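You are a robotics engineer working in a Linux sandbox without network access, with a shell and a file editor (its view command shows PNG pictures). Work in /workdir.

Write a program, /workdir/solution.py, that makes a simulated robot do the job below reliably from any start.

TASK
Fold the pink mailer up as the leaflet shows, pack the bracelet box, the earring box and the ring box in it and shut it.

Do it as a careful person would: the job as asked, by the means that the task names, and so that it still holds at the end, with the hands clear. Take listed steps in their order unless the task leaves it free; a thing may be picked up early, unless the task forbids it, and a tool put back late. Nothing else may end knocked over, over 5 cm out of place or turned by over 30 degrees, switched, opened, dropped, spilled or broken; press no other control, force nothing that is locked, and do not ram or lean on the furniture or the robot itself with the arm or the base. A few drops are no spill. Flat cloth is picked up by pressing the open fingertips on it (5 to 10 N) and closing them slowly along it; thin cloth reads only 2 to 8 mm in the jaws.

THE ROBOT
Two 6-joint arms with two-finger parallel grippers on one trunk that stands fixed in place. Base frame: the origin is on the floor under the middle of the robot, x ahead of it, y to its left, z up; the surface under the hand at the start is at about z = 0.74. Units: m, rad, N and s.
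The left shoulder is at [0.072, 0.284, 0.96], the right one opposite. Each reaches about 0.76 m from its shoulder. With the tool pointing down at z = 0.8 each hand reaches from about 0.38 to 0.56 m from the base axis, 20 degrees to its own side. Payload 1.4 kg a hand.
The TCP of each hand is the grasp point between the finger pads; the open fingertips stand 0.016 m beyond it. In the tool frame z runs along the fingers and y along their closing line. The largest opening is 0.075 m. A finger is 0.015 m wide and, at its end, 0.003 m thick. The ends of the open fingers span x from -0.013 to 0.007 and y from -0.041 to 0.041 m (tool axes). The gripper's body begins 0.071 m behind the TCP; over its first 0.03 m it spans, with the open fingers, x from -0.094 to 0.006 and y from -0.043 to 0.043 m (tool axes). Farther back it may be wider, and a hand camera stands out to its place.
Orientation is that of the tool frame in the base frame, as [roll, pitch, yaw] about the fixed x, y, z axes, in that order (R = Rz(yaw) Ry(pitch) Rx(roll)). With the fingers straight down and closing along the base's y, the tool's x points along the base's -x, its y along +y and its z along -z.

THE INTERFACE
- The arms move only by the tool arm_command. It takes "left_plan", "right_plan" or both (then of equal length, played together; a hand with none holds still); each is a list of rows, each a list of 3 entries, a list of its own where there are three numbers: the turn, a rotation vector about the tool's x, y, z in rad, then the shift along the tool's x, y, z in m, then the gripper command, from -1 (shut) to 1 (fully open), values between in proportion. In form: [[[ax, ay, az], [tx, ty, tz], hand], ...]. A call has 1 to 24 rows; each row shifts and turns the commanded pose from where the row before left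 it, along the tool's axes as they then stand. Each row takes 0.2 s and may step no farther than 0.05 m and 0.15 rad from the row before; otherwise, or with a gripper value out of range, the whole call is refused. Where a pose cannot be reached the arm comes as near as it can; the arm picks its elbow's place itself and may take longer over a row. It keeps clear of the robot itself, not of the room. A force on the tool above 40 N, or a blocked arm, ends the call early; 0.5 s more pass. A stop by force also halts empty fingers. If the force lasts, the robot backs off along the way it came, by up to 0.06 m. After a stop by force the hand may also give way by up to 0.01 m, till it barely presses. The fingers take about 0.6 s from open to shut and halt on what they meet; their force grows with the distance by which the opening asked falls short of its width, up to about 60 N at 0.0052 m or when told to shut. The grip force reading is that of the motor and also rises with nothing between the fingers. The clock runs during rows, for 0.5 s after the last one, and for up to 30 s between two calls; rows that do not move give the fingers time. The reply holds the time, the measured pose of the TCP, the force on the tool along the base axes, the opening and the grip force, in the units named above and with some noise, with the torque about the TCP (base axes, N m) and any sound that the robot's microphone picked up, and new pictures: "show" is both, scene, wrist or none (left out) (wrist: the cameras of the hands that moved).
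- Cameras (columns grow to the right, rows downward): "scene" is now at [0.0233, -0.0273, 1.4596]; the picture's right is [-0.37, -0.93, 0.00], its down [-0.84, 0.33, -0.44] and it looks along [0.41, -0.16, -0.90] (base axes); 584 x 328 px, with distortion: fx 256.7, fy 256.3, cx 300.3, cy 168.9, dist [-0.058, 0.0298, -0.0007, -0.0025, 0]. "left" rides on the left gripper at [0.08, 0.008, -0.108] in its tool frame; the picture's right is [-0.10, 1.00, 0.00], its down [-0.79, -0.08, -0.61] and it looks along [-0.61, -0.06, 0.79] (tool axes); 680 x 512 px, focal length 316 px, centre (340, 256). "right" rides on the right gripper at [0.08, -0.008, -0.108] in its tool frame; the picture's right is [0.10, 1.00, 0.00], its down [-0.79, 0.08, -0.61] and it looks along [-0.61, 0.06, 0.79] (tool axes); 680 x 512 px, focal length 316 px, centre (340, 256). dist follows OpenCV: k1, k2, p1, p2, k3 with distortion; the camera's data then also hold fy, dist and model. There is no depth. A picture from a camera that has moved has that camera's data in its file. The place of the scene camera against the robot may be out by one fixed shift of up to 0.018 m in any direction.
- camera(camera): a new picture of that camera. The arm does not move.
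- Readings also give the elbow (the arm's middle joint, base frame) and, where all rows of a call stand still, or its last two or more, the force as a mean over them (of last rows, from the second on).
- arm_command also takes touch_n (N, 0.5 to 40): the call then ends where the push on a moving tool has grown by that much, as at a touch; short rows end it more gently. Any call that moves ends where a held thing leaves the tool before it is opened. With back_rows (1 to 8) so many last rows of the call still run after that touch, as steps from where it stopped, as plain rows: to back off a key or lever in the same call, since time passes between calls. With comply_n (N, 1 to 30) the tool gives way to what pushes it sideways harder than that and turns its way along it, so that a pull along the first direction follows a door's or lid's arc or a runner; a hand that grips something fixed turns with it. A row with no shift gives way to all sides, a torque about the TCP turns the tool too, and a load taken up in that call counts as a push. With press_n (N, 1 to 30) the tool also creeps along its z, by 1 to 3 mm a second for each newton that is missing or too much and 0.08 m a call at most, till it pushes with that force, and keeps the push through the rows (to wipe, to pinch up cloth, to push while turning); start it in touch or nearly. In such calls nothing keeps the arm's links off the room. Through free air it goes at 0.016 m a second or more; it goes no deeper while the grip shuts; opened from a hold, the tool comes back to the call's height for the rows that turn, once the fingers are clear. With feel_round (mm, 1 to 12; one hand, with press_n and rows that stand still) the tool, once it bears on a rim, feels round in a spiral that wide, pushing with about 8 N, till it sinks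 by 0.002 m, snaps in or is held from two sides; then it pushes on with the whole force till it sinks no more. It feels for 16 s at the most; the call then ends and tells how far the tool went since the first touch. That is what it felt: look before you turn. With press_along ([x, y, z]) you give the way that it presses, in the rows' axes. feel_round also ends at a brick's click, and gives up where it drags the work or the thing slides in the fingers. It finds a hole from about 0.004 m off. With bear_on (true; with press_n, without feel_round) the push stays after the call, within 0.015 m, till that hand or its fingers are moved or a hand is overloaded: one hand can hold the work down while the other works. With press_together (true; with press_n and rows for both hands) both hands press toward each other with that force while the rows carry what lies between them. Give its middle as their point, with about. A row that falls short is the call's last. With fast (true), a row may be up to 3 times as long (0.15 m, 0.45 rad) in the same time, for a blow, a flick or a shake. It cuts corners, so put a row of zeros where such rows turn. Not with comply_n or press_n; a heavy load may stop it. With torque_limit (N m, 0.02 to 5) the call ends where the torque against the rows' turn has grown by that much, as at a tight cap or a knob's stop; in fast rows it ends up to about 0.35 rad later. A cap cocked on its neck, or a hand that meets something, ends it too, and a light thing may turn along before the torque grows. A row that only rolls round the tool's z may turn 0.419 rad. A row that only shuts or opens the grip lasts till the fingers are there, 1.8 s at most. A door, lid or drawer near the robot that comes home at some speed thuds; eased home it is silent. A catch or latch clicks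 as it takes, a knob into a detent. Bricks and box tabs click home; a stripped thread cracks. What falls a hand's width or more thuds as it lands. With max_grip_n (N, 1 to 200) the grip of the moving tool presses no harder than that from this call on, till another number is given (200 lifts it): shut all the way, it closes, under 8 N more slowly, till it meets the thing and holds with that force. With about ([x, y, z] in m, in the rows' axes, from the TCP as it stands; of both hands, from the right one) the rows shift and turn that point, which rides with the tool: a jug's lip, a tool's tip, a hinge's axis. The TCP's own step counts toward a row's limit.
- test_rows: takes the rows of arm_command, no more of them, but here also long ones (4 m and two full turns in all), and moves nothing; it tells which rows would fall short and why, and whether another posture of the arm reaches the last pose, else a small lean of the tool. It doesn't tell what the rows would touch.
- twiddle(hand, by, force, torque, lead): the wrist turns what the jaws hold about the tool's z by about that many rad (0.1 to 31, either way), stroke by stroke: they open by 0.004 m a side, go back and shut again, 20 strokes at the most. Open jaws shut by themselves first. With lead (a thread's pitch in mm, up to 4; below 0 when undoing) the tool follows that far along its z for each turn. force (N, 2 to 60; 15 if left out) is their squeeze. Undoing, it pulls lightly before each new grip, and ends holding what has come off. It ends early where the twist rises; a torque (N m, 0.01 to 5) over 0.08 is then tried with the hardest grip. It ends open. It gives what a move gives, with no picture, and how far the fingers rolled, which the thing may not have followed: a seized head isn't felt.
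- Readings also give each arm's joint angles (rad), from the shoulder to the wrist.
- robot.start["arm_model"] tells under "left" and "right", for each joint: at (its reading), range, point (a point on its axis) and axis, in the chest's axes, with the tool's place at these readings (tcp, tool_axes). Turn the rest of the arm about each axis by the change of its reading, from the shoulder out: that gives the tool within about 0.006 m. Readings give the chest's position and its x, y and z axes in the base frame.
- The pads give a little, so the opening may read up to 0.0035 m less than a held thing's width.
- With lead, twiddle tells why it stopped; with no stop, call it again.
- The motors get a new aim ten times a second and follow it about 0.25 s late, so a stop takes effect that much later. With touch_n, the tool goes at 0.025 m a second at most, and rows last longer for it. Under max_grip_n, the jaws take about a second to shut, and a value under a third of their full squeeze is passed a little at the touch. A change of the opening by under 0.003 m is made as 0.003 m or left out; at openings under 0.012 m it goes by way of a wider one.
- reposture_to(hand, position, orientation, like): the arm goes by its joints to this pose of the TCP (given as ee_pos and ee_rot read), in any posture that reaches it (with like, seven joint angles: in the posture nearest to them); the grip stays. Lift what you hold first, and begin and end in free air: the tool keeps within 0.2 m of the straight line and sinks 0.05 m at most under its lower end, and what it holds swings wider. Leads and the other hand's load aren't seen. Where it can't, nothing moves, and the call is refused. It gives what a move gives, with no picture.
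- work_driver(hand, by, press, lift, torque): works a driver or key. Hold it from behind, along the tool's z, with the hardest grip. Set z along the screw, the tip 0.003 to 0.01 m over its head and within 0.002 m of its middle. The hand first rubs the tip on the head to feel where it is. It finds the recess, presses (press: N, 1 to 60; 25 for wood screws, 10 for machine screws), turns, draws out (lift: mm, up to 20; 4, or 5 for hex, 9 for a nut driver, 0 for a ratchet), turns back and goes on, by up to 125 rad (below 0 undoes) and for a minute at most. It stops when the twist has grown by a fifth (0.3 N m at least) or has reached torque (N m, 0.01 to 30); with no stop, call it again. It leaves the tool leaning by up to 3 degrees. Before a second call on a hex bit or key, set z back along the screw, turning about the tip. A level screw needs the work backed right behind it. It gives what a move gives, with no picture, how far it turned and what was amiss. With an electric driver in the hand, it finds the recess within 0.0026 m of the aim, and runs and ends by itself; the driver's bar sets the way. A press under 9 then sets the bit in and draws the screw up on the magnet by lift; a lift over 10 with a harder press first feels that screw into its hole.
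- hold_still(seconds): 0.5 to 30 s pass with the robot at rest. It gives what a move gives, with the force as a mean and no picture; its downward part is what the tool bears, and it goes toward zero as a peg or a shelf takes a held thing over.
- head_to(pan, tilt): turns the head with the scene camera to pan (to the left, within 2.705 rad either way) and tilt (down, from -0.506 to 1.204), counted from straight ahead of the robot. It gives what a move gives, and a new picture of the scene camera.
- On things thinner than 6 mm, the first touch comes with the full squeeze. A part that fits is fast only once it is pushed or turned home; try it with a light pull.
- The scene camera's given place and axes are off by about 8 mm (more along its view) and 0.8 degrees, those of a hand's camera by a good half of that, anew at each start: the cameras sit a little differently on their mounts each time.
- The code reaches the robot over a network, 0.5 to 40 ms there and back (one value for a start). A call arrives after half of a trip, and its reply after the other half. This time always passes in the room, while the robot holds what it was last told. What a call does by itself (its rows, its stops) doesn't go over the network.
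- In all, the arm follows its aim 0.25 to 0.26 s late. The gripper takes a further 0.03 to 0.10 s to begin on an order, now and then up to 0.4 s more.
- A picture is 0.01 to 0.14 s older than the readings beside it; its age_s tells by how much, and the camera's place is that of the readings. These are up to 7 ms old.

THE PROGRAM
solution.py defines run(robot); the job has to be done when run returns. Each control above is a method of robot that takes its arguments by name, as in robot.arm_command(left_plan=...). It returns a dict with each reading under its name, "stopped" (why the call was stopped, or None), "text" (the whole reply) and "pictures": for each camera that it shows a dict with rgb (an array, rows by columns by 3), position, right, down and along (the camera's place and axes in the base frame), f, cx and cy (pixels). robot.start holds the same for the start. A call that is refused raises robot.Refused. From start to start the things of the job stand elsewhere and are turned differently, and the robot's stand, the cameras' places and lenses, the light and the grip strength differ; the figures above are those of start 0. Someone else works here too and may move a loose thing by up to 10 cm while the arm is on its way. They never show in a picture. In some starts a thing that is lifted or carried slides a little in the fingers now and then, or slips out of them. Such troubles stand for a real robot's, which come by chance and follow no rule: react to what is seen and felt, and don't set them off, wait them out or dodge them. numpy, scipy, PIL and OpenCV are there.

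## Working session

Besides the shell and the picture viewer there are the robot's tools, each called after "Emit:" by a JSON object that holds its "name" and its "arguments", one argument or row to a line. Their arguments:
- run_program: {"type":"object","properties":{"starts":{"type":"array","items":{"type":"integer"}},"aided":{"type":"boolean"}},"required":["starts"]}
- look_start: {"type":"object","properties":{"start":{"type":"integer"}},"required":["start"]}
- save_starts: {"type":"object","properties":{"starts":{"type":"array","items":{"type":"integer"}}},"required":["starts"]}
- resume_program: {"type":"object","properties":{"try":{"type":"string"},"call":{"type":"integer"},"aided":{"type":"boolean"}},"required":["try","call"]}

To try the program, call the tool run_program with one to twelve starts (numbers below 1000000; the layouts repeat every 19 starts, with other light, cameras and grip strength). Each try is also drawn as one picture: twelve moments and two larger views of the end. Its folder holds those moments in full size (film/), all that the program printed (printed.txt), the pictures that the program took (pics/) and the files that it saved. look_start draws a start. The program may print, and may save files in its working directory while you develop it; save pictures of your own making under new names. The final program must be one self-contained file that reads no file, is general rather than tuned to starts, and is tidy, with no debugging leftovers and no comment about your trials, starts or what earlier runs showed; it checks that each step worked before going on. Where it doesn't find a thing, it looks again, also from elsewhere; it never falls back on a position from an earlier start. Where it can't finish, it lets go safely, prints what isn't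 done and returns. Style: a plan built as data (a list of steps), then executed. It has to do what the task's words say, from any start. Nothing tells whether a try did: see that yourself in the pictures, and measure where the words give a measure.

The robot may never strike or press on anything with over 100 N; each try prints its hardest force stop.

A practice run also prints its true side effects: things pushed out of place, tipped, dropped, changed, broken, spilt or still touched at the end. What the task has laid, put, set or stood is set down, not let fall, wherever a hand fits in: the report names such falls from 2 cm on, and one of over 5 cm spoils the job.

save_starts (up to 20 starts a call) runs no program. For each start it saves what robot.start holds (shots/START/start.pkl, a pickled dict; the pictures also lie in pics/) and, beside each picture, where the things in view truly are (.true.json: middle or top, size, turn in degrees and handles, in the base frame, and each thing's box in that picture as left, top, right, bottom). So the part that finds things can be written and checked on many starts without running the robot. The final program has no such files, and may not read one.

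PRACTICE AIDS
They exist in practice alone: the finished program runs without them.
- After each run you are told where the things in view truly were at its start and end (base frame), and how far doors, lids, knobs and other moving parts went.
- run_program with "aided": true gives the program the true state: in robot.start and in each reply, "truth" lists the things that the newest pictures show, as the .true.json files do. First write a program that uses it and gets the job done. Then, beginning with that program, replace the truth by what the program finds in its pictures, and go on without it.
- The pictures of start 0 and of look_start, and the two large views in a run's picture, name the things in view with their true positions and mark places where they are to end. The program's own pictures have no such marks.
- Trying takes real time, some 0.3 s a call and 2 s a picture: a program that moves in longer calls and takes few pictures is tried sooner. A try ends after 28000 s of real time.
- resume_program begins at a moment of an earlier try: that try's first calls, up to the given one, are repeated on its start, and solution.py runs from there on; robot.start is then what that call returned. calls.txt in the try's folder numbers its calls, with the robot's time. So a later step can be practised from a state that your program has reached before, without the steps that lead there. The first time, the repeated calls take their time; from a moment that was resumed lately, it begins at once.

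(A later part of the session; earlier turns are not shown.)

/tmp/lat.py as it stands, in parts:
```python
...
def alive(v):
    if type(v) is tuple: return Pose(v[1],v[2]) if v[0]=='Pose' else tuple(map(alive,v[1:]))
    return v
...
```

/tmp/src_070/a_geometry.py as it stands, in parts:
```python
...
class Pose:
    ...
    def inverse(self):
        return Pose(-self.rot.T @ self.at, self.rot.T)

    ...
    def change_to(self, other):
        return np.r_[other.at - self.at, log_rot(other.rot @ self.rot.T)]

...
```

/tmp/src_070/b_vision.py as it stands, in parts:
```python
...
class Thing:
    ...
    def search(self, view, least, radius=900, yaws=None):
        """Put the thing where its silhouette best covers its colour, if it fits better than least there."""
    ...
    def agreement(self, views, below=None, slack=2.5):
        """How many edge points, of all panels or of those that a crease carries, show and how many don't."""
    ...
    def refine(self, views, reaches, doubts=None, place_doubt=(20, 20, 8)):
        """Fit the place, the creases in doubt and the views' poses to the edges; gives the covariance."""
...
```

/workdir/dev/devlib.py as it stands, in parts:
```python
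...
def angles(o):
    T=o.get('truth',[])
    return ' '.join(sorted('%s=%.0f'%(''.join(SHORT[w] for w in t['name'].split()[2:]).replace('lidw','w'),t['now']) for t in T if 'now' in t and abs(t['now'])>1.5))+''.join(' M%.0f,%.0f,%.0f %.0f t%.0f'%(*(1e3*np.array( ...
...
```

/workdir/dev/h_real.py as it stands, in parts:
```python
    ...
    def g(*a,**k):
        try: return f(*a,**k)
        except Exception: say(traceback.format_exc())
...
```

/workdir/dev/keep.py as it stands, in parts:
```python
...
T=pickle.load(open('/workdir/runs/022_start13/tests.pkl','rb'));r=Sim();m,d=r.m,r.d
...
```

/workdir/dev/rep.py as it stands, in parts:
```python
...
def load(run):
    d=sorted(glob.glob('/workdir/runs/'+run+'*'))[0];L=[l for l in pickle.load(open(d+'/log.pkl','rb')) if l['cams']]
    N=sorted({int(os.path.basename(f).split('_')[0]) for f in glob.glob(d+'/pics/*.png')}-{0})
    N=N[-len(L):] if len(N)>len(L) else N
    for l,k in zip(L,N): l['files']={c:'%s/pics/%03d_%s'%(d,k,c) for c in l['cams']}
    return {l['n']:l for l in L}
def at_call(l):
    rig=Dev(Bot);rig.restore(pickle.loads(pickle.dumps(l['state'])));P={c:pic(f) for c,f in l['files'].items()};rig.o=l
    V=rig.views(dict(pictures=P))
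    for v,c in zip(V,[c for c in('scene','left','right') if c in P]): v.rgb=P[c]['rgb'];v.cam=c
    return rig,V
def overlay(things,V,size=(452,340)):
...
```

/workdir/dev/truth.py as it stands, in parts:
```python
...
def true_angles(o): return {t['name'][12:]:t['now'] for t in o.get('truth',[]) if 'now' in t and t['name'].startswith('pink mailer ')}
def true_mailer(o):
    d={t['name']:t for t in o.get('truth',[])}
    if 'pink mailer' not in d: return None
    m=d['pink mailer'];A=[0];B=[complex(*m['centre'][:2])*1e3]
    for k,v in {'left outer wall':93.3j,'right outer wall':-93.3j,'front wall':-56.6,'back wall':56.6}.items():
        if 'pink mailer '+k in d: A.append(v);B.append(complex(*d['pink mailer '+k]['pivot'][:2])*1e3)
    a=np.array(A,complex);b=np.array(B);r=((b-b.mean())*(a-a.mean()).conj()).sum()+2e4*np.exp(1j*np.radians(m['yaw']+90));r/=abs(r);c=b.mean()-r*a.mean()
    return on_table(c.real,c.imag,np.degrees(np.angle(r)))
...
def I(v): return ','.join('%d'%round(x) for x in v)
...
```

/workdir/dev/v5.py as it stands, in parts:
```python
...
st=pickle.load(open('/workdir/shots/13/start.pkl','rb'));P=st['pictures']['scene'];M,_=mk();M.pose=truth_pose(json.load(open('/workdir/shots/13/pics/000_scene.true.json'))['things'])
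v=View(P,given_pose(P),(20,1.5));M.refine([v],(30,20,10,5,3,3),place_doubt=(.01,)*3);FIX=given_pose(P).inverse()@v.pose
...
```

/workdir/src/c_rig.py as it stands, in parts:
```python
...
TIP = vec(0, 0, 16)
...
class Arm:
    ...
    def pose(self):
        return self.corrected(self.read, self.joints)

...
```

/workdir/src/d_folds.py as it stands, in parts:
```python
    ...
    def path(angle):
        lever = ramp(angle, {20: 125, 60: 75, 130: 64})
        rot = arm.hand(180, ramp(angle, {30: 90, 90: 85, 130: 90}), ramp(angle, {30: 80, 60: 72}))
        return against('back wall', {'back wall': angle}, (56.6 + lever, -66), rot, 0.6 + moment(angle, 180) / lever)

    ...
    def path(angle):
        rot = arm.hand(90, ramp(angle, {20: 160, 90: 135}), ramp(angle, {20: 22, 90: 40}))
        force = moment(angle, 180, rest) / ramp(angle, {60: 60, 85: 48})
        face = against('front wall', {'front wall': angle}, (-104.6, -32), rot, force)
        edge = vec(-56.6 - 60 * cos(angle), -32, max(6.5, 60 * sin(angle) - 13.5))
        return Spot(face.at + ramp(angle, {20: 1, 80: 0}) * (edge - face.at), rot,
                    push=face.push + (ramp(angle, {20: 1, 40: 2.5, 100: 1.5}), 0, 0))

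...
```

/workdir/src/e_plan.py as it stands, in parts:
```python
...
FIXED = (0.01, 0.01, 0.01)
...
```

```bash
cd /workdir/dev; cat > /tmp/v.py <<'E'
import sys;sys.path.insert(0,'/workdir/dev')
from rep import *
rows=[]
for run,n in [a.split(':') for a in sys.argv[1:]]:
    L=load(run);rig,V=at_call(L[int(n)])
    im=overlay([rig.mailer,*rig.boxes.values()],V)
    rows.append(im)
w=max(r.shape[1] for r in rows)
cv2.imwrite('/tmp/a.png',np.vstack([np.pad(r,((0,0),(0,w-r.shape[1]),(0,0))) for r in rows]))
E
python3 /tmp/v.py 071_start4:165 071_start4:175 071_start16:251
```

```text
Traceback (most recent call last):
  File "/tmp/v.py", line 5, in <module>
    L=load(run);rig,V=at_call(L[int(n)])
                              ~^^^^^^^^
KeyError: 251
```

View /tmp/a.png

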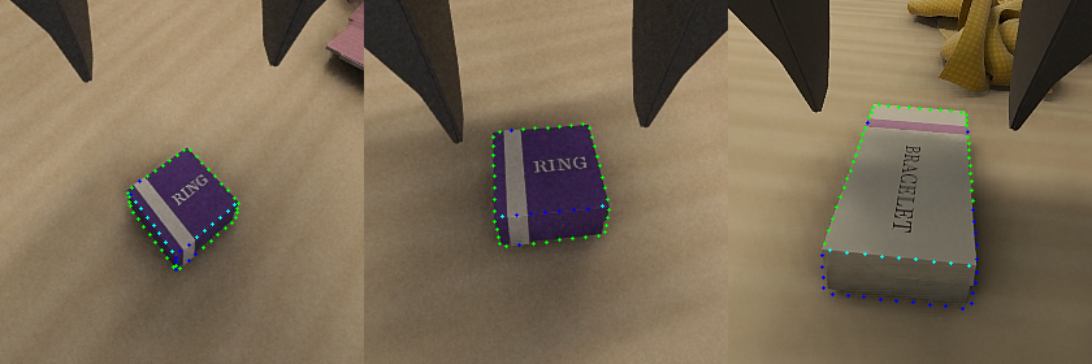

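```bash
cd /workdir/dev; cat > v.py <<'E'
# v.py run:call ... : overlays of the belief before each survey (or, with run:call:s, after it)
import sys;sys.path.insert(0,'/workdir/dev')
from rep import *
rows=[]
for run,n,*after in [a.split(':') for a in sys.argv[1:]]:
    L=load(run);k=max(k for k in L if k<=int(n));rig,V=at_call(L[k])
    if after:
        S=pickle.load(open(sorted(glob.glob('/workdir/runs/'+run+'*'))[0]+'/states.pkl','rb'));st=min(S,key=lambda s:abs(s['call']-k-1))
        for t in(rig.mailer,*rig.boxes.values()): t.pose,t.angles=alive(st['things'][t.name][0]),st['things'][t.name][1]
    rows.append(overlay([rig.mailer,*rig.boxes.values()],V))
w=max(r.shape[1] for r in rows)
cv2.imwrite('/tmp/a.png',np.vstack([np.pad(r,((0,0),(0,w-r.shape[1]),(0,0))) for r in rows]))
E
python3 v.py 071_start4:165:s 071_start4:175:s 071_start16:251:s
```

```text
(no output)
```

View /tmp/a.png

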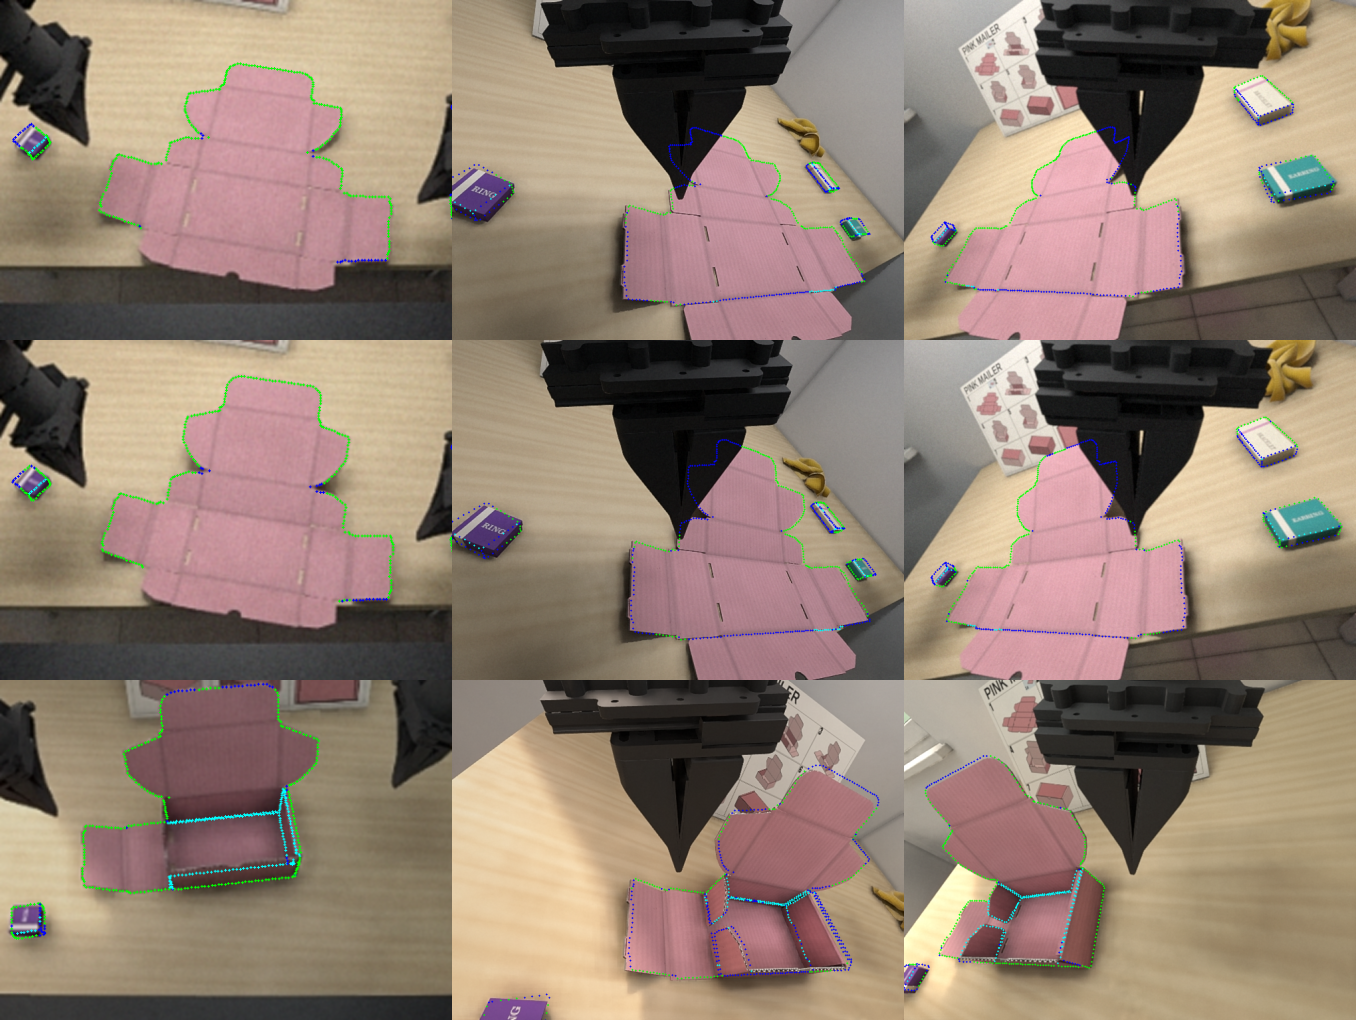

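```bash
cd /workdir/dev; grep -h "   front" ../runs/07[01]*/dev.txt | cut -c1-230; cat > /tmp/reg.py <<'E'
import sys;sys.path.insert(0,'/workdir/dev')
from rep import *
L=load(sys.argv[1])
for n,l in L.items():
    if len(l['cams'])==3 and l['by']=='survey' and true_mailer(l):
        rig,V=at_call(l);M=rig.mailer;M.pose=rig.frame@true_mailer(l);M.angles.update(true_angles(l));out=[]
        for v in V:
            p=v.pose;v.doubt=np.repeat((15,3),3);M.refine([v],(14,10,7,5,3,2),place_doubt=FIXED)
            arm=rig.arm(v.cam);tip=arm.pose@TIP if v.cam!='scene' else M.pose.at
            out.append('%s tip(%s) rot(%s) %s'%(v.cam[0],I(v.pose@(p.inverse()@tip)-tip),I(p.change_to(v.pose)[3:]*10),I(M.agreement([v]))))
        print(n,*out)
E
python3 /tmp/reg.py 071_start16; ls ../runs/071_start16 ../runs/071_start16/film
```

```text
   front 170.0 L [ 0.8 -0.6 -0.3  2.6  1.7  3.4  6.4 -0.6 -3.1  2.7  0.   3.5 -0.3 -0.3  0.1] R [-0.1 -0.6  0.   3.8  0.1 -3.5 13.6  0.6 -3.8  8.7 -0.6 -0.9 -0.  -0.  -0.1]
   front 205.0 L [-0.2 -0.3  0.  -2.9 -1.4 -3.7  3.2 -2.2  2.6 -2.  -0.1  3.8 -0.1  0.3  0.2] R [ 0.9 -0.7 -0.3  1.4  4.2  0.2 16.8  2.2 -2.4 -4.4  3.6  1.8 -0.  -0.4 -0.1]
   front 162.5 L [ 0.6  0.2 -0.2  0.   1.8 -0.3  9.9 -3.   1.1 -1.1  0.7  5.1  0.4  0.3  0.1] R [-0.2 -0.4 -0.3  0.7  1.  -2.6 10.1  3.  -1.5  0.6  1.5 -0.1 -0.3 -0.4 -0. ]
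   front 202.5 L [ 0.5  0.  -0.5  0.9  1.1  1.3 11.3  0.3 -1.1 -1.4 -5.8 -0.5  0.1 -0.4 -0.2] R [-0.2 -0.4 -0.2  0.7  0.3  0.9  8.7 -0.3 -1.4 -2.1  3.3 -5.1  0.3  0.  -0.1]
   front 260.0 L [ 0.1 -0.4 -0.3 -2.6  1.3 -1.7  5.3  0.   0.9 -4.8  1.6  3.2  0.2 -0.2  0.1] R [ 0.5 -0.6 -0.1 -1.   0.6  4.  14.7 -0.   0.5 -1.1  2.7 -0.3 -0.   0.3 -0.1]
   front 235.0 L [ 0.6 -0.9 -0.1  5.4 -0.4  4.4 18.6  2.2 -5.8 -0.6  1.2  5.4  0.4 -0.3  0.3] R [ 1.1 -0.5 -0.4  1.3  3.  -1.2  1.4 -2.2 -2.5  0.8  1.4  2.2  0.2 -0.2 -0.5]
   front 170.0 L [ 0.8 -0.5 -0.4  2.5  1.8  3.5  6.2 -0.1 -3.   2.7  0.3  3.5 -0.2 -0.3  0.2] R [ 0.  -0.6  0.1  3.7  0.2 -3.3 13.8  0.1 -3.7  8.6 -0.6 -0.9 -0.1 -0.  -0.1]
   front 162.5 L [ 0.5  0.1 -0.2  0.1  1.7 -0.5  9.8 -2.9  0.6 -1.2  0.3  5.2  0.3  0.3 -0. ] R [-0.2 -0.4 -0.3  0.8  0.9 -2.6 10.2  2.9 -2.   0.6  1.5 -0.1 -0.3 -0.4 -0. ]
   front 202.5 L [ 0.5 -0.  -0.5  0.9  1.1  1.3 11.3  0.3 -1.5 -1.4 -5.8 -0.5  0.1 -0.4 -0.2] R [-0.2 -0.4 -0.2  0.8  0.3  0.9  8.7 -0.3 -1.4 -2.1  3.2 -5.   0.2  0.  -0.2]
   front 260.0 L [ 0.1 -0.4 -0.3 -2.6  1.3 -1.7  5.1  0.2  0.5 -4.8  1.5  3.2  0.1 -0.1  0.1] R [ 0.5 -0.5 -0.1 -1.1  0.7  4.  14.9 -0.2  0.7 -1.2  2.7 -0.2 -0.   0.3 -0.1]
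   front 235.0 L [ 0.7 -0.8 -0.1  5.4 -0.3  4.5 18.8  2.1 -5.1 -0.5  1.3  5.5  0.4 -0.3  0.3] R [ 1.  -0.5 -0.4  1.3  3.  -1.3  1.2 -2.1 -1.9  0.6  1.4  2.5  0.2 -0.2 -0.4]
   front 197.5 L [-0.1 -0.4 -0.3 -1.2  1.4 -0.5  3.3 -1.   0.3  2.7 -0.8 -3.   0.1 -0.3 -0.3] R [ 0.4 -0.4 -0.   0.6 -0.2 -1.2 16.7  1.  -0.4 -1.9 -0.6 -0.2  0.4 -0.4 -0.3]
20 s tip(0,0,0) rot(0,-2,0) 82,3 l tip(0,-2,3) rot(-2,-1,2) 162,2 r tip(1,1,2) rot(1,-2,-4) 151,4
33 s tip(0,0,0) rot(0,-1,0) 82,3 l tip(0,-2,3) rot(-3,-2,0) 161,2 r tip(1,2,2) rot(1,-1,-1) 150,4
44 s tip(0,0,-1) rot(0,-1,-2) 82,3 l tip(1,-3,3) rot(-2,-2,-1) 159,5 r tip(0,2,2) rot(1,-3,-5) 146,9
55 s tip(1,1,-2) rot(-2,-1,0) 108,7 l tip(1,-2,3) rot(-5,-5,4) 170,9 r tip(2,2,1) rot(4,0,-2) 141,27
68 s tip(1,1,-2) rot(-4,-1,-1) 106,3 l tip(1,-2,3) rot(-5,-5,5) 170,7 r tip(2,3,0) rot(3,0,1) 145,27
81 s tip(1,1,-2) rot(-2,-1,-2) 106,2 l tip(2,-3,3) rot(-6,-6,2) 168,7 r tip(2,3,1) rot(3,0,-2) 150,26
90 s tip(2,1,-2) rot(-2,-1,-1) 107,3 l tip(1,-2,2) rot(-6,-4,2) 167,6 r tip(2,2,0) rot(3,0,-3) 151,25
99 s tip(1,1,-2) rot(-2,0,-1) 109,5 l tip(0,-3,2) rot(-7,-4,2) 166,7 r tip(2,3,1) rot(2,0,-1) 153,23
110 s tip(2,1,-2) rot(-1,-1,-4) 110,5 l tip(2,-3,2) rot(-6,-4,-1) 167,8 r tip(1,3,1) rot(3,0,-5) 151,24
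123 s tip(2,1,-2) rot(-2,-1,-1) 109,6 l tip(1,-3,2) rot(-6,-4,1) 169,8 r tip(2,3,1) rot(3,0,-3) 148,28
134 s tip(0,1,-2) rot(-6,-4,-5) 109,5 l tip(2,-3,1) rot(-9,-7,-3) 157,20 r tip(1,2,-1) rot(4,-1,-5) 136,36
144 s tip(3,0,-5) rot(6,17,1) 88,27 l tip(1,-3,1) rot(-8,-6,0) 120,64 r tip(1,2,-1) rot(4,-4,-3) 98,79
154 s tip(7,1,0) rot(-14,-24,6) 91,28 l tip(2,-3,2) rot(-7,-5,0) 119,76 r tip(2,3,0) rot(4,-2,-4) 101,91
165 s tip(4,0,-6) rot(3,-1,-1) 146,11 l tip(2,-2,2) rot(-9,-10,-1) 305,19 r tip(-1,4,1) rot(3,-5,-4) 294,30
175 s tip(5,0,-9) rot(1,-18,-1) 122,35 l tip(-6,-5,-1) rot(-6,-39,-1) 248,60 r tip(-6,3,-7) rot(9,-33,1) 270,90
186 s tip(4,1,-6) rot(3,-4,1) 173,9 l tip(-2,-3,0) rot(-7,-21,-2) 328,27 r tip(-1,3,-1) rot(6,-14,0) 308,30
197 s tip(3,1,-5) rot(3,-3,3) 172,9 l tip(1,-2,3) rot(-7,-2,2) 358,31 r tip(2,3,1) rot(1,3,0) 341,31
208 s tip(4,0,-7) rot(2,-6,1) 169,9 l tip(-4,-4,-2) rot(-7,-28,-1) 345,35 r tip(-3,3,-2) rot(7,-21,3) 352,37
219 s tip(4,0,-5) rot(3,-3,2) 166,8 l tip(2,-2,2) rot(-7,-4,0) 381,45 r tip(2,3,1) rot(2,-2,1) 390,33
249 s tip(2,0,-2) rot(2,-9,-2) 122,30 l tip(1,-1,0) rot(-12,-9,5) 281,136 r tip(2,-1,4) rot(1,-7,1) 245,109
279 s tip(1,0,0) rot(-4,2,-3) 136,15 l tip(3,-2,4) rot(-8,2,2) 400,64 r tip(3,2,3) rot(0,5,-2) 347,20
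283 s tip(1,0,-1) rot(-2,-1,-6) 138,11 l tip(3,-2,3) rot(-9,-2,-1) 395,68 r tip(1,2,1) rot(2,2,-4) 363,18
311 s tip(1,0,-1) rot(-3,-1,-2) 135,13 l tip(2,-2,3) rot(-9,-4,3) 400,68 r tip(2,2,2) rot(2,0,0) 353,22
339 s tip(1,0,-1) rot(-2,-1,-4) 134,13 l tip(3,-2,3) rot(-9,-4,1) 398,68 r tip(1,2,2) rot(2,0,-2) 354,20
367 s tip(1,0,0) rot(-2,1,-5) 135,12 l tip(3,-2,3) rot(-9,-3,0) 399,67 r tip(1,2,2) rot(1,1,-4) 354,21
../runs/071_start16:
calls.txt
dev.txt
film
film.png
log.pkl
pics
printed.txt
solution.py
states.pkl

../runs/071_start16/film:
00_0s.png
01_42s.png
02_84s.png
03_140s.png
04_211s.png
05_313s.png
06_453s.png
07_530s.png
08_611s.png
09_723s.png
10_874s.png
11_958s.png
```

```bash
cd /workdir/dev; python3 - <<'E'
import pickle
L=pickle.load(open('../runs/071_start16/log.pkl','rb'))
for l in L:
    if 252<=l['n']<=260 or 284<=l['n']<=289: print(l['n'],l['by'],{t['name'][12:]:round(t['now'],1) for t in l.get('truth',[]) if 'now' in t and 'left' in t['name']},[round(x,1) for x in l['left_joint angles']],l['stopped'])
E
python3 - <<'E'
import cv2,numpy as np
ims=[cv2.imread('/workdir/runs/071_start16/film/'+n) for n in('09_723s.png','10_874s.png')]
print(ims[0].shape);cv2.imwrite('/tmp/a.png',np.hstack(ims))
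E
```

```text
252 pinned {'left front ear': 84.7, 'left back ear': 84.3} [0.0, 0.3, 0.0, 1.8, 0.9, 1.1, 0.2] None
253 pinned {'left front ear': 84.7, 'left back ear': 84.2} [0.0, 0.3, 0.0, 1.8, 0.9, 1.1, 0.2] None
254 roll_side {'left inner wall': 23.5, 'left wall top': 0.6, 'left outer wall': 0.0, 'left front ear': 84.7} [-0.1, 0.8, 0.0, 2.0, 0.4, 0.6, -0.0] None
255 roll_side {'left front ear': 84.7, 'left back ear': 84.2, 'left lid wing': -0.6, 'left outer wall': 0.5} [0.3, 0.3, 0.0, 2.3, -0.0, 1.2, 0.6] None
256 roll_side {'left front ear': 84.7, 'left back ear': 84.2, 'left outer wall': 0.5, 'left lid wing': -0.6} [0.5, 0.3, 0.0, 2.3, -0.1, 1.6, 0.7] None
257 roll_over {'left back ear': 84.2, 'left front ear': 84.7, 'left outer wall': 0.5, 'left wall top': -0.7} [0.7, 0.5, 0.0, 2.3, -0.3, 2.1, 0.7] None
258 roll_over {'left back ear': 89.7, 'left front ear': 88.3, 'left outer wall': 0.5, 'left wall top': -0.7} [0.7, 0.5, 0.0, 2.2, -0.3, 2.1, 0.7] None
259 latch {'left back ear': 84.5, 'left outer wall': 0.5, 'left front ear': 85.1, 'left wall top': -0.7} [0.7, 0.6, 0.0, 2.2, -0.3, 2.1, 0.7] None
260 latch {'left back ear': 84.5, 'left outer wall': 0.5, 'left front ear': 84.4, 'left wall top': -0.7} [0.7, 0.6, 0.0, 2.3, -0.3, 2.1, 0.7] None
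284 pinned {'left front ear': 85.0, 'left back ear': 84.5, 'left lid wing': -0.6} [0.0, 0.4, 0.0, 1.7, 1.0, 1.1, 0.0] None
285 pinned {'left front ear': 85.0, 'left back ear': 84.5, 'left lid wing': -0.6} [0.0, 0.4, 0.0, 1.7, 1.0, 1.1, 0.0] None
286 roll_side {'left inner wall': 23.4, 'left wall top': -0.7, 'left outer wall': 1.2, 'left front ear': 85.0, 'left back ear': 84.4} [-0.2, 0.9, 0.0, 1.8, 0.7, 0.6, -0.3] None
287 roll_side {'left front ear': 85.0, 'left back ear': 84.4, 'left lid wing': -0.6, 'left outer wall': 0.8, 'left wall top': -0.6} [0.3, 0.3, 0.0, 2.3, 0.0, 1.1, 0.5] None
288 roll_side {'left front ear': 85.0, 'left back ear': 84.4, 'left outer wall': 0.8, 'left lid wing': -0.6, 'left wall top': -0.6} [0.5, 0.3, 0.0, 2.3, -0.1, 1.5, 0.6] None
289 roll_over {'left back ear': 84.4, 'left front ear': 85.0, 'left outer wall': 0.8, 'left wall top': -0.6, 'left inner wall': 23.6} [0.7, 0.5, 0.0, 2.4, -0.4, 2.0, 0.6] None
(400, 640, 3)
```

View /tmp/a.png

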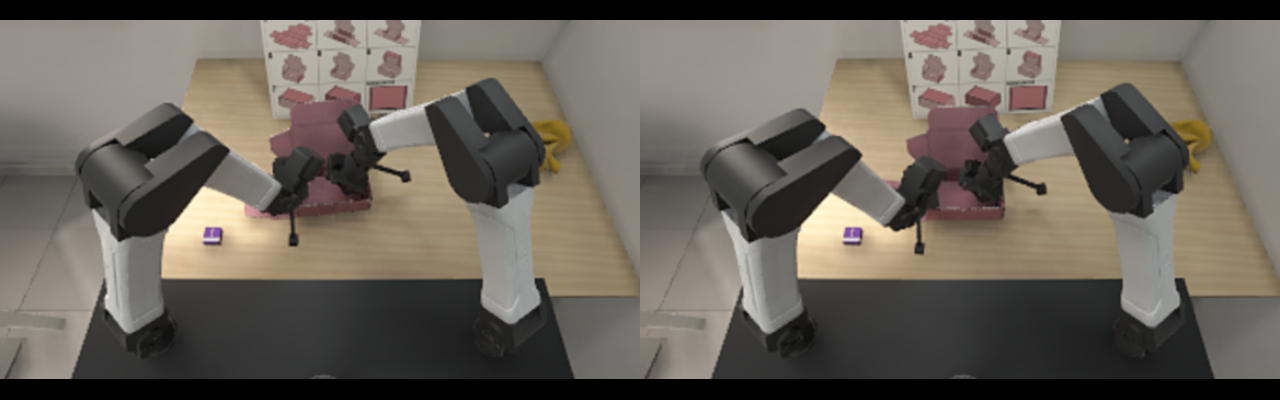

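```bash
cd /workdir/dev; for f in ../runs/07[01]*/dev.txt; do echo $f $(grep -h "   frame" $f) $(grep -h "   front" $f | cut -c1-15); done; python3 - <<'E'
import json,glob
for k in (4,6,18,1,16,9):
    f=glob.glob('/workdir/shots/%d/pics/*scene.true.json'%k)[0];T=json.load(open(f));T=T if isinstance(T,list) else T.get('things',T)
    print(k,[ (t['name'],t.get('centre',t.get('top')),t.get('size')) for t in T if 'mailer' not in t['name'] and 'box' not in t['name']])
E
cat lay2.py; cat /tmp/w.py; cat keep.py | head -60
```

```text
../runs/070_start1/dev.txt frame [-4.7 -1.1 0.3] front 170.0
../runs/070_start15/dev.txt frame [11.8 -3.1 -0.4] front 205.0
../runs/070_start16/dev.txt frame [ 6.6 -1.5 -0.3] front 162.5
../runs/070_start18/dev.txt frame [ 4.1 -0.8 0.1] front 202.5
../runs/070_start4/dev.txt frame [14.9 4.5 0. ] front 260.0
../runs/070_start6/dev.txt frame [-5.9 -4.9 0.4] front 235.0
../runs/071_start1/dev.txt frame [-4.9 -0.9 0.3] front 170.0
../runs/071_start16/dev.txt frame [ 6.6 -1.2 -0.3] front 162.5
../runs/071_start18/dev.txt frame [ 3.9 -0.6 0.1] front 202.5
../runs/071_start4/dev.txt frame [15.1 4.5 0. ] front 260.0
../runs/071_start6/dev.txt frame [-5.7 -5.3 0.4] front 235.0
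../runs/071_start9/dev.txt frame [8.8 3.3 0.3] front 197.5
4 []
6 []
18 []
1 []
16 []
9 []
import json,numpy as np
def layout(k):
    T={t['name']:t for t in json.load(open(f'/workdir/shots/{k}/pics/000_scene.true.json'))['things']}
    for c in('left','right'):
        for t in json.load(open(f'/workdir/shots/{k}/pics/000_{c}.true.json'))['things']: T.setdefault(t['name'],t)
    f=lambda n,d=0:(T[n]['centre'][0]*1e3,T[n]['centre'][1]*1e3,(T[n]['yaw']+d+90)%180-90) if n in T else None
    return f('pink mailer',90),{n:f(n) for n in('bracelet box','earring box','ring box')}
if __name__=='__main__':
    for k in range(19):
        m,b=layout(k);print(k,np.round(m),*[v and np.round(v) for v in b.values()])
import sys;sys.path.insert(0,'/workdir/dev')
from h_dry import *
for k in range(19):
    m,b=lay2.layout(k);r=rig_at(on_table(m[0]+8,m[1],m[2]),{});r.table_front=250 if k in(2,3,4,6,11,12,13,18) else 185
    out=[]
    for a in r.arms:
        sp=pinch_spot(a.sign,*INNER_WALL);here=r.mailer.pose
        c=[a.comfort(sp._replace(rot=rx(a.sign*t)@sp.rot),here) for t in(0,24,44)]
        q=a.solve(Pose(here@sp.at-here.rot@sp.rot@sp.tip,here.rot@sp.rot),a.joints)[0]
        h=r.other(a);pin=h.comfort(Spot((0,-a.sign*45,5),h.hand(90,95,27)),here)
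        out.append('%s pinch %s elbow %3.0f grip %4.0f pin %3.0f'%(a.side[0],'%4.0f%4.0f%4.0f'%tuple(c),q[2],flap_grip(r,a,place_of(r,FLAT))[0],pin))
    print('%2d %14s'%(k,I(m)),' | '.join(out),towing_arm(r,FLAT).side)
import pickle,re,numpy as np,mujoco
from sim import *
np.set_printoptions(precision=0,suppress=True,linewidth=200)
T=pickle.load(open('/workdir/runs/022_start13/tests.pkl','rb'));r=Sim();m,d=r.m,r.d
def put(side,P):
    a=r.arms[side];q,e=a.solve(P,r.cmd[side][1]);i=0 if side=='left' else 8;d.qpos[i:i+6]=np.radians(q-a.zero);d.qpos[i+6:i+8]=0;mujoco.mj_kinematics(m,d);return e
def cloud(n): b=d.body(m.geom(n).bodyid[0]);return r.shapes[n][0]@b.xmat.reshape(3,3).T+b.xpos*1e3
rows=[]
for kind,side,P,t in T:
    mm=re.search(r'row 3: the arm would meet (.*?); short by ([\d.]+) m',t)
    if not mm or 'row 2' in t or 'row 1' in t: continue
    sh=1e3*float(mm.group(2))
    if kind=='body' and 'body' in mm.group(1):
        put(side,Pose(P[2][0]+(sh,0,0),P[2][1]));K=side[0].upper()
        C={n[1:]:cloud(n) for n in r.shapes if n[0]==K and n[1:] not in('upper',)}
        low=sorted((v[v[:,2]<900][:,0].min(),k) for k,v in C.items() if (v[:,2]<900).any())
        k=low[0][1];v=C[k];v=v[v[:,2]<900];p=v[v[:,0].argmin()];rows.append((k,*p,C[k][:,2].min(),C['cam'].mean(0)))
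    if kind=='arms' and 'other' in mm.group(1):
        for k,s in(('left',1),('right',-1)): put(k,Pose(P[k][2][0]+(0,s*sh,0),P[k][2][1]))
        D=sorted((1e3*mujoco.mj_geomDistance(m,d,m.geom(a).id,m.geom(b).id,.2,None),a,b) for a in r.shapes if a[0]=='L' for b in r.shapes if b[0]=='R')
        print('%.0f %s-%s'%D[0],end='; ')
print();print(len(rows))
for k in sorted(set(x[0] for x in rows)):
    print(k,' '.join('(%.0f,%.0f,%.0f)'%(x[1],abs(x[2]),x[4]) for x in sorted(rows,key=lambda x:x[4]) if x[0]==k))
```

```bash
cd /workdir; grep -h "out of reach" runs/07*/dev.txt runs/06[5-9]*/dev.txt | cut -c1-260 | head -40; python3 - <<'E'
import pickle
for r in ('071_start18','071_start9','071_start4'):
    L=pickle.load(open('/workdir/runs/%s/log.pkl'%r,'rb'))
    for l in L:
        if 'out of reach' in l['text']: print(r,l['n'],[x for x in l['text'].split('\n') if 'reach' in x])
E
```

```text
    312 840s slide_by_flap  l(-4,216,38) F(1,1,7) w30  left hand out of reach, approached as far as the arm can: row 9 (row 9: the arm would meet the robot's body; s :: 324,-166,30 Lbe=84 Li=16 b=70
    329 902s slide_by_flap  l(2,198,41) F(0,1,3) w30  left hand out of reach, approached as far as the arm can: row 12 (row 12: the arm would meet the robot's body; :: 355,-137,77 Lbe=84 Li=18 Ro=42 b=79 f=87
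    339 931s pinned  l(-1,65,49) F(-2,2,4) w0  left hand out of reach, approached as far as the arm can: row 12 (row 12: the arm would meet the robot's body; :: 445,-270,106 Lbe=83 Li=18 b=72 lid=-39
    35 98s slide_by_flap  r(1,-220,17) F(0,-2,-1) w29.9 g0  right hand out of reach, approached as far as the arm can: row 1 (row 1: the arm would meet the robot's body;  :: 372,-184,-31 
    48 126s slide_by_flap  r(-1,-220,20) F(-2,2,3) w29.9 g0  right hand out of reach, approached as far as the arm can: row 1 (row 1: the arm would meet the robot's body;  :: 372,-184,-31 
    61 155s slide_by_flap  r(-1,-221,18) F(-1,3,2) w29.9 g0  right hand out of reach, approached as far as the arm can: row 1 (row 1: the arm would meet the robot's body;  :: 372,-184,-31 
    90 215s slide_by_flap  r(-1,-211,16) F(0,-2,0) w29.9 g0  right hand out of reach, approached as far as the arm can: row 3 (row 3: the arm would meet the robot's body;  :: 370,-189,-31 
    134 325s slide_by_flap  r(-1,-218,52) F(-2,1,3) w30.0 g0  right hand out of reach, approached as far as the arm can: row 5 (row 5: the arm would meet the robot's body;  :: 310,-29,-9 
    58 141s slide_by_flap  l(-1,220,40) F(0,-1,2) w30.0 g0  left hand out of reach, approached as far as the arm can: row 7 (row 7: the arm would meet the robot's body; s :: 364,25,31 
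    70 169s slide_by_flap  l(1,220,41) F(-1,0,2) w30.0 g0  left hand out of reach, approached as far as the arm can: row 7 (row 7: the arm would meet the robot's body; s :: 364,26,31 
    82 196s slide_by_flap  l(0,220,41) F(-2,0,3) w30.0 g0  left hand out of reach, approached as far as the arm can: row 7 (row 7: the arm would meet the robot's body; s :: 364,26,31 
071_start18 35 ["right hand out of reach, approached as far as the arm can: row 1 (row 1: the arm would meet the robot's body; short by 0.006 m and 0.0 rad)"]
071_start18 48 ["right hand out of reach, approached as far as the arm can: row 1 (row 1: the arm would meet the robot's body; short by 0.006 m and 0.0 rad)"]
071_start18 61 ["right hand out of reach, approached as far as the arm can: row 1 (row 1: the arm would meet the robot's body; short by 0.007 m and 0.0 rad)"]
071_start18 90 ["right hand out of reach, approached as far as the arm can: row 3 (row 3: the arm would meet the robot's body; short by 0.006 m and 0.0 rad)"]
071_start9 58 ["left hand out of reach, approached as far as the arm can: row 7 (row 7: the arm would meet the robot's body; short by 0.023 m and 0.0 rad)"]
071_start9 70 ["left hand out of reach, approached as far as the arm can: row 7 (row 7: the arm would meet the robot's body; short by 0.024 m and 0.0 rad)"]
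071_start9 82 ["left hand out of reach, approached as far as the arm can: row 7 (row 7: the arm would meet the robot's body; short by 0.023 m and 0.0 rad)"]
071_start4 134 ["right hand out of reach, approached as far as the arm can: row 5 (row 5: the arm would meet the robot's body; short by 0.01 m and 0.0 rad)"]
```

```bash
cd /workdir; sed -n '/#81 \[/,/#123 \[/p' runs/071_start16/dev.txt | cut -c1-150 | grep -v "survey  \|approach  "; sed -n '/#96 \[/,/#135 \[/p' runs/071_start6/dev.txt | cut -c1-150| grep -v "survey  \|approach  "
```

```text
 196s #81 [3] lift the edge of the right wing (try 0)
   approach #82 M 304,-25,-12 err [-1.  -1.   0.2] Li=23 Ri=20 |  
    83 202s press  r(181,-109,11) F(-5,0,2) w63.2 g0   :: 304,-25,-12 
    84 203s press  r(182,-109,3) F(-3,-2,8) w62.9 g0   :: 304,-25,-12 
    85 205s press  r(182,-108,2) F(-7,-4,12) w62.9 g0   :: 304,-25,-12 
    86 206s press  r(182,-108,1) F(-5,-2,22) w62.6 g0   :: 304,-25,-12 
    87 211s pinch_up  r(182,-107,1) F(-8,-4,19) w50.5 g6   :: 304,-25,-12 
    88 212s pinch_up  r(182,-107,1) F(-8,-4,18) w50.5 g7   :: 304,-25,-12 
    89 214s pinch_up  r(158,-109,48) F(5,2,-3) w75.0 g0   :: 307,-22,-11 
   survey 2s #90 M 307,-22,-11 err [-1.3 -0.4 -0. ] Li=23 Ri=20 |  
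 217s #90 [3] lift the edge of the right wing (try 1)
   approach #91 M 307,-22,-11 err [-1.  -1.3  0.1] Li=23 Ri=20 |  
    92 223s press  r(181,-110,12) F(-4,-1,3) w62.3 g0   :: 307,-22,-11 
    93 225s press  r(182,-109,3) F(-4,-1,8) w62.0 g0   :: 307,-22,-11 
    94 226s press  r(181,-109,2) F(-8,-3,15) w62.0 g0   :: 307,-22,-11 
    95 227s press  r(181,-108,1) F(-11,-4,20) w62.0 g0   :: 307,-22,-11 
    96 232s pinch_up  r(182,-107,1) F(-8,-4,21) w50.5 g6   :: 307,-23,-11 
    97 234s pinch_up  r(182,-107,1) F(-8,-4,20) w50.5 g6   :: 307,-23,-11 
    98 236s pinch_up  r(156,-108,48) F(6,2,-3) w74.4 g0   :: 309,-19,-10 
   survey 2s #99 M 309,-19,-10 err [-0.9 -0.4 -0. ] Li=23 Ri=20 |  
 239s #99 [3] lift the edge of the right wing (try 2)
   approach #100 M 309,-19,-10 err [-0.8 -1.1  0. ] Li=23 Ri=20 |  
    101 245s press  r(180,-108,11) F(-4,-1,3) w62.9 g0   :: 309,-19,-10 
    102 246s press  r(181,-107,3) F(-6,-3,9) w62.9 g0   :: 310,-19,-10 
    103 247s press  r(181,-107,2) F(-4,-2,15) w62.9 g0   :: 310,-19,-10 
    104 248s press  r(181,-107,1) F(-10,-4,18) w62.6 g0   :: 310,-19,-10 
    105 254s pinch_up  r(182,-104,1) F(-7,-3,18) w57.3 g9   :: 311,-19,-10 
    106 255s pinch_up  r(182,-104,1) F(-7,-3,17) w57.3 g8   :: 311,-19,-10 
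    107 258s pinch_up  r(182,-104,4) F(-8,-3,14) w57.0 g8   :: 311,-19,-10 Rw=6
    108 261s pinch_up  r(185,-100,8) F(-1,2,9) w30.7 g0   :: 313,-22,-11 
    109 263s pinch_up  r(155,-109,50) F(6,3,-1) w75.0 g0   :: 313,-21,-11 
   survey 2s #110 M 313,-21,-11 err [-1.6 -0.2  0.3] Li=23 Ri=20 Rw=3 |  
 266s #110 [3] lift the edge of the right wing (try 3)
   approach #111 M 313,-21,-11 err [-1.  -1.2  0.4] Li=23 Ri=20 Rw=3 |  
    112 273s press  r(182,-108,12) F(-5,-2,1) w62.6 g0   :: 313,-21,-11 
    113 274s press  r(182,-107,3) F(-3,-1,5) w62.6 g0   :: 313,-21,-11 
    114 275s press  r(182,-107,2) F(-2,0,11) w62.6 g0   :: 313,-21,-11 
    115 276s press  r(182,-107,2) F(-7,-3,15) w62.6 g0   :: 313,-21,-11 
    116 278s press  r(182,-107,1) F(-9,-3,19) w62.3 g0   :: 313,-21,-11 
    117 283s pinch_up  r(182,-106,1) F(-6,-2,18) w57.7 g6   :: 313,-22,-11 
    118 284s pinch_up  r(182,-106,1) F(-7,-2,17) w57.7 g6   :: 313,-22,-11 
    119 288s pinch_up  r(182,-105,3) F(-4,-1,17) w55.2 g10   :: 313,-22,-11 Rw=8
    120 289s pinch_up  r(183,-105,9) F(-7,-3,18) w54.9 g7   :: 313,-22,-11 Rw=20
    121 291s pinch_up  r(185,-101,22) F(-4,-2,10) w46.2 g10   :: 313,-25,-10 Rw=50
    122 294s pinch_up  r(155,-110,48) F(6,3,-4) w75.0 g0   :: 312,-23,-10 Rw=20
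   survey 2s #123 M 312,-23,-10 err [-1.3 -0.6  0.1] Li=23 Ri=20 Rw=20 |  
 297s #123 [3] crease the front wall (try 0)
 215s #96 [3] lift the edge of the right wing (try 0)
   approach #97 M 342,-22,-11 err [-0.2 -0.2 -0.4] Li=16 Ri=24 |  
    98 221s press  r(183,-108,13) F(-5,-1,1) w63.2 g0   :: 342,-22,-11 
    99 222s press  r(184,-108,4) F(-2,0,2) w63.2 g0   :: 342,-22,-11 
    100 224s press  r(184,-108,2) F(-3,0,9) w62.9 g0   :: 342,-22,-11 
    101 225s press  r(184,-108,2) F(-4,-1,14) w62.9 g0   :: 342,-22,-11 
    102 226s press  r(184,-108,1) F(-4,-2,16) w62.9 g0   :: 342,-22,-11 
    103 227s press  r(184,-107,0) F(-10,-3,20) w62.6 g0   :: 342,-22,-11 
    104 232s pinch_up  r(184,-105,1) F(-10,-3,20) w57.7 g7   :: 342,-23,-11 
    105 234s pinch_up  r(184,-105,1) F(-9,-2,20) w57.7 g8   :: 342,-23,-11 
    106 236s pinch_up  r(184,-104,3) F(-9,-2,19) w57.7 g7   :: 342,-23,-11 Rw=6
    107 238s pinch_up  r(185,-106,9) F(-2,1,16) w51.6 g6   :: 342,-22,-11 Rw=17
    108 240s pinch_up  r(185,-100,13) F(-8,-7,2) w18.0 g0   :: 345,-25,-13 
    109 243s pinch_up  r(157,-109,44) F(5,2,-1) w75.1 g0   :: 339,-18,-10 
   survey 2s #110 M 339,-17,-10 err [-1.1  0.2 -0.5] Li=16 Ri=24 | Rw=2 
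 247s #110 [3] lift the edge of the right wing (try 1)
   approach #111 M 339,-18,-10 err [-0.7  0.4 -0.3] Li=16 Ri=24 Rw=3 |  
    112 252s press  r(183,-108,13) F(-5,-2,1) w62.6 g0   :: 339,-18,-10 
    113 254s press  r(184,-108,3) F(-5,-2,5) w62.6 g0   :: 339,-18,-10 
    114 255s press  r(184,-108,2) F(-4,-2,11) w62.6 g0   :: 339,-18,-10 
    115 256s press  r(184,-108,1) F(-6,-2,15) w62.3 g0   :: 339,-18,-10 
    116 257s press  r(183,-108,1) F(-6,-2,18) w62.3 g0   :: 339,-18,-10 
    117 263s pinch_up  r(184,-105,1) F(-7,-3,16) w57.4 g7   :: 340,-18,-10 
    118 264s pinch_up  r(184,-105,1) F(-7,-2,16) w57.4 g8   :: 340,-18,-10 
    119 267s pinch_up  r(184,-104,3) F(-8,-3,16) w57.1 g6   :: 340,-18,-10 Rw=8
    120 268s pinch_up  r(187,-104,8) F(-7,-1,14) w42.9 g0   :: 341,-19,-10 
    121 271s pinch_up  r(156,-110,46) F(6,3,-3) w74.8 g0   :: 341,-19,-10 
   survey 2s #122 M 341,-19,-10 err [-1.5  0.2 -0.4] Li=16 Ri=24 Rw=3 |  
 274s #122 [3] lift the edge of the right wing (try 2)
   approach #123 M 341,-19,-10 err [-0.7  0.1 -0.2] Li=16 Ri=24 Rw=3 |  
    124 280s press  r(183,-109,13) F(-5,-1,1) w62.1 g0   :: 341,-19,-10 
    125 282s press  r(184,-108,3) F(-3,0,5) w62.1 g0   :: 341,-19,-10 
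    126 283s press  r(184,-108,2) F(-4,-2,11) w62.1 g0   :: 341,-19,-10 
    127 284s press  r(184,-108,1) F(-4,-1,14) w62.1 g0   :: 341,-19,-10 
    128 285s press  r(184,-108,1) F(-5,-2,18) w62.1 g0   :: 341,-19,-10 
    129 290s pinch_up  r(184,-106,1) F(-6,-1,17) w57.1 g8   :: 341,-19,-10 
    130 292s pinch_up  r(184,-105,1) F(-6,-2,19) w57.1 g8   :: 341,-19,-10 
    131 294s pinch_up  r(184,-105,3) F(-8,-3,16) w57.1 g8   :: 341,-19,-10 Rw=8
    132 296s pinch_up  r(185,-106,9) F(-7,-2,17) w53.4 g6   :: 341,-19,-10 Rw=20
    133 299s pinch_up  r(187,-102,23) F(4,7,10) w42.9 g11   :: 342,-21,-10 Rw=50
    134 302s pinch_up  r(156,-109,46) F(8,3,-3) w74.8 g0   :: 338,-17,-9 Rw=16
   survey 2s #135 M 338,-17,-9 err [-1.3  0.3 -0.4] Li=16 Ri=24 | Rw=15 
 305s #135 [3] crease the front wall (try 0)
```

```bash
cd /workdir; cat > /tmp/pin.py <<'E'
import re,glob,sys
for f in sorted(glob.glob('/workdir/runs/07[%s]*/dev.txt'%sys.argv[1])):
    T=open(f).read()
    for m in re.finditer(r'\d+s #(\d+) \[\d+\] lift (.*?)\(try (\d)\)\n(.*?)   survey \d+s (.*?)\n',T,re.S):
        body=m[4];P=re.findall(r'press  (.)\((.*?)\) F\((.*?)\) w(\S+)',body);Q=re.findall(r'pinch_up  (.)\((.*?)\) F\((.*?)\) w(\S+) g(\d+).*?:: (\S+)(.*)',body)
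        if not P: continue
        k={'l':'Li','r':'Rw' if 'wing' in m[2] else 'Ri'}[P[0][0]]
        res=re.search(k+r'=(\d+)',m[5])
        print(f[14:25],m[1],k,'F0',P[0][2].split(',')[2],'F',P[-1][2].split(',')[2],'at',P[-1][1],'|',' '.join('%s/%s/%s:%s'%(q[3],q[4],q[2].split(',')[2],(re.search(k+r'=(-?\d+)',q[6]) or [0,''])[1]) for q in Q[1:-1]),'->',res[1] if res else 0)
E
python3 /tmp/pin.py 01
```

```text
070_start1/ 45 Li F0 2 F 19 at -1,189,-2 |  -> 15
070_start1/ 70 Ri F0 2 F 20 at -1,-189,-1 |  -> 17
070_start1/ 81 Rw F0 2 F 18 at 183,-108,0 |  -> 4
070_start1/ 94 Rw F0 1 F 20 at 183,-107,0 |  -> 18
070_start15 45 Ri F0 2 F 18 at -1,-189,-1 |  -> 13
070_start15 58 Ri F0 3 F 20 at 0,-191,-2 |  -> 22
070_start15 82 Li F0 2 F 17 at -1,190,-1 |  -> 15
070_start15 94 Rw F0 2 F 20 at 186,-109,1 |  -> 19
070_start16 33 Ri F0 2 F 19 at 0,-190,-1 |  -> 19
070_start16 55 Li F0 2 F 23 at -1,189,-3 |  -> 19
070_start16 69 Rw F0 2 F 18 at 183,-107,1 |  -> 0
070_start16 78 Rw F0 3 F 20 at 182,-108,1 |  -> 15
070_start18 21 Ri F0 3 F 22 at -1,-189,-1 |  -> 15
070_start18 32 Li F0 1 F 14 at -15,191,-3 |  -> 0
070_start18 48 Li F0 1 F 14 at -12,191,-3 |  -> 0
070_start4/ 45 Li F0 1 F 15 at 0,190,-3 |  -> 6
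070_start4/ 59 Li F0 2 F 14 at -1,189,-3 |  -> 12
070_start4/ 73 Li F0 3 F 16 at -1,190,-3 |  -> 16
070_start4/ 104 Ri F0 2 F 20 at -1,-190,0 |  -> 16
070_start4/ 115 Rw F0 2 F 19 at 182,-108,1 |  -> 16
070_start4/ 139 Li F0 1 F 18 at 0,189,-1 |  -> 23
070_start6/ 45 Ri F0 2 F 19 at -2,-188,-2 |  -> 18
070_start6/ 70 Li F0 3 F 20 at -1,189,-2 |  -> 18
070_start6/ 83 Rw F0 1 F 18 at 184,-107,1 |  -> 3
070_start6/ 96 Rw F0 2 F 18 at 184,-108,1 |  -> 20
071_start1/ 45 Li F0 1 F 17 at -1,189,-2 | 60.0/9/16: 60.0/9/19:5 59.7/7/18:13 55.1/10/14:46 -> 18
071_start1/ 70 Ri F0 2 F 20 at -1,-189,-1 | 62.3/6/17: 62.3/6/18: 62.3/5/19:10 48.6/0/4:10 -> 9
071_start1/ 81 Ri F0 2 F 18 at -2,-189,-1 | 61.6/8/17: 61.6/6/14:14 60.4/11/19:25 52.1/8/10:50 -> 20
071_start1/ 92 Rw F0 3 F 20 at 182,-107,0 | 57.4/7/17: 57.4/6/19:6 54.0/4/17:17 45.6/8/11:47 -> 16
071_start16 33 Ri F0 2 F 21 at 0,-189,-1 | 64.8/8/20: 64.8/7/21: 64.2/4/28:9 54.2/15/10:47 -> 18
071_start16 55 Li F0 3 F 20 at 0,190,-3 | 62.6/5/21: 62.6/7/20: 62.0/4/23:10 43.4/0/6:13 -> 12
071_start16 68 Li F0 2 F 21 at -2,189,-2 | 62.0/7/19: 61.7/6/17:16 58.9/8/20:28 53.9/14/14:54 -> 23
071_start16 81 Rw F0 2 F 22 at 182,-108,1 | 50.5/7/18: -> 0
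071_start16 90 Rw F0 3 F 20 at 181,-108,1 | 50.5/6/20: -> 0
071_start16 99 Rw F0 3 F 18 at 181,-107,1 | 57.3/8/17: 57.0/8/14:6 30.7/0/9: -> 3
071_start16 110 Rw F0 1 F 19 at 182,-107,1 | 57.7/6/17: 55.2/10/17:8 54.9/7/18:20 46.2/10/10:50 -> 20
071_start18 20 Ri F0 3 F 19 at 0,-190,-1 | 64.1/7/19: 64.1/5/25: 61.6/9/22:11 40.3/0/0:14 -> 14
071_start18 70 Li F0 2 F 14 at -17,190,-3 | 64.4/5/16: 58.3/11/15:5 -> 0
071_start4/ 45 Ri F0 1 F 19 at -1,-188,-1 | 63.1/6/19: 63.0/5/17: 58.7/9/17:13 55.2/12/13:38 -> 13
071_start4/ 58 Ri F0 2 F 19 at -2,-189,-1 | 62.2/5/16: 59.9/9/17:19 59.4/7/17:29 53.0/14/12:54 -> 22
071_start4/ 81 Li F0 3 F 19 at -1,188,-2 | 63.2/6/19: 62.2/6/20:4 62.0/6/22:11 54.0/12/13:45 -> 17
071_start4/ 95 Rw F0 2 F 18 at 182,-109,2 | 53.3/12/16: 53.1/10/15:6 52.6/8/15:17 16.8/0/-2:11 -> 9
071_start4/ 107 Rw F0 2 F 18 at 181,-108,1 | 56.1/7/17: 55.9/6/18:15 52.8/7/16:28 45.7/10/11:56 -> 25
071_start6/ 45 Ri F0 1 F 19 at -2,-188,-2 | 64.1/9/19: 63.8/8/19: 63.5/6/20:8 33.3/0/4:10 -> 11
071_start6/ 59 Ri F0 2 F 18 at 0,-189,-2 | 57.1/7/18: 56.8/7/16:18 54.2/18/20:29 53.1/14/14:56 -> 23
071_start6/ 83 Li F0 2 F 20 at -1,189,-2 | 63.2/6/21: 63.2/5/18: 60.9/10/19:12 54.8/10/14:45 -> 16
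071_start6/ 96 Rw F0 1 F 20 at 184,-107,0 | 57.7/8/20: 57.7/7/19:6 51.6/6/16:17 18.0/0/2: -> 2
071_start6/ 110 Rw F0 1 F 18 at 183,-108,1 | 57.4/8/16: 57.1/6/16:8 42.9/0/14: -> 3
071_start6/ 122 Rw F0 1 F 18 at 184,-108,1 | 57.1/8/19: 57.1/8/16:8 53.4/6/17:20 42.9/11/10:50 -> 15
071_start9/ 45 Li F0 3 F 19 at -2,190,0 | 59.2/10/18: 58.5/6/12:6 58.3/4/13:13 47.5/9/8:40 -> 15
071_start9/ 91 Ri F0 2 F 17 at -1,-188,-3 | 62.2/11/18: 62.0/10/20:5 61.7/9/20:12 55.3/11/15:48 -> 19
```

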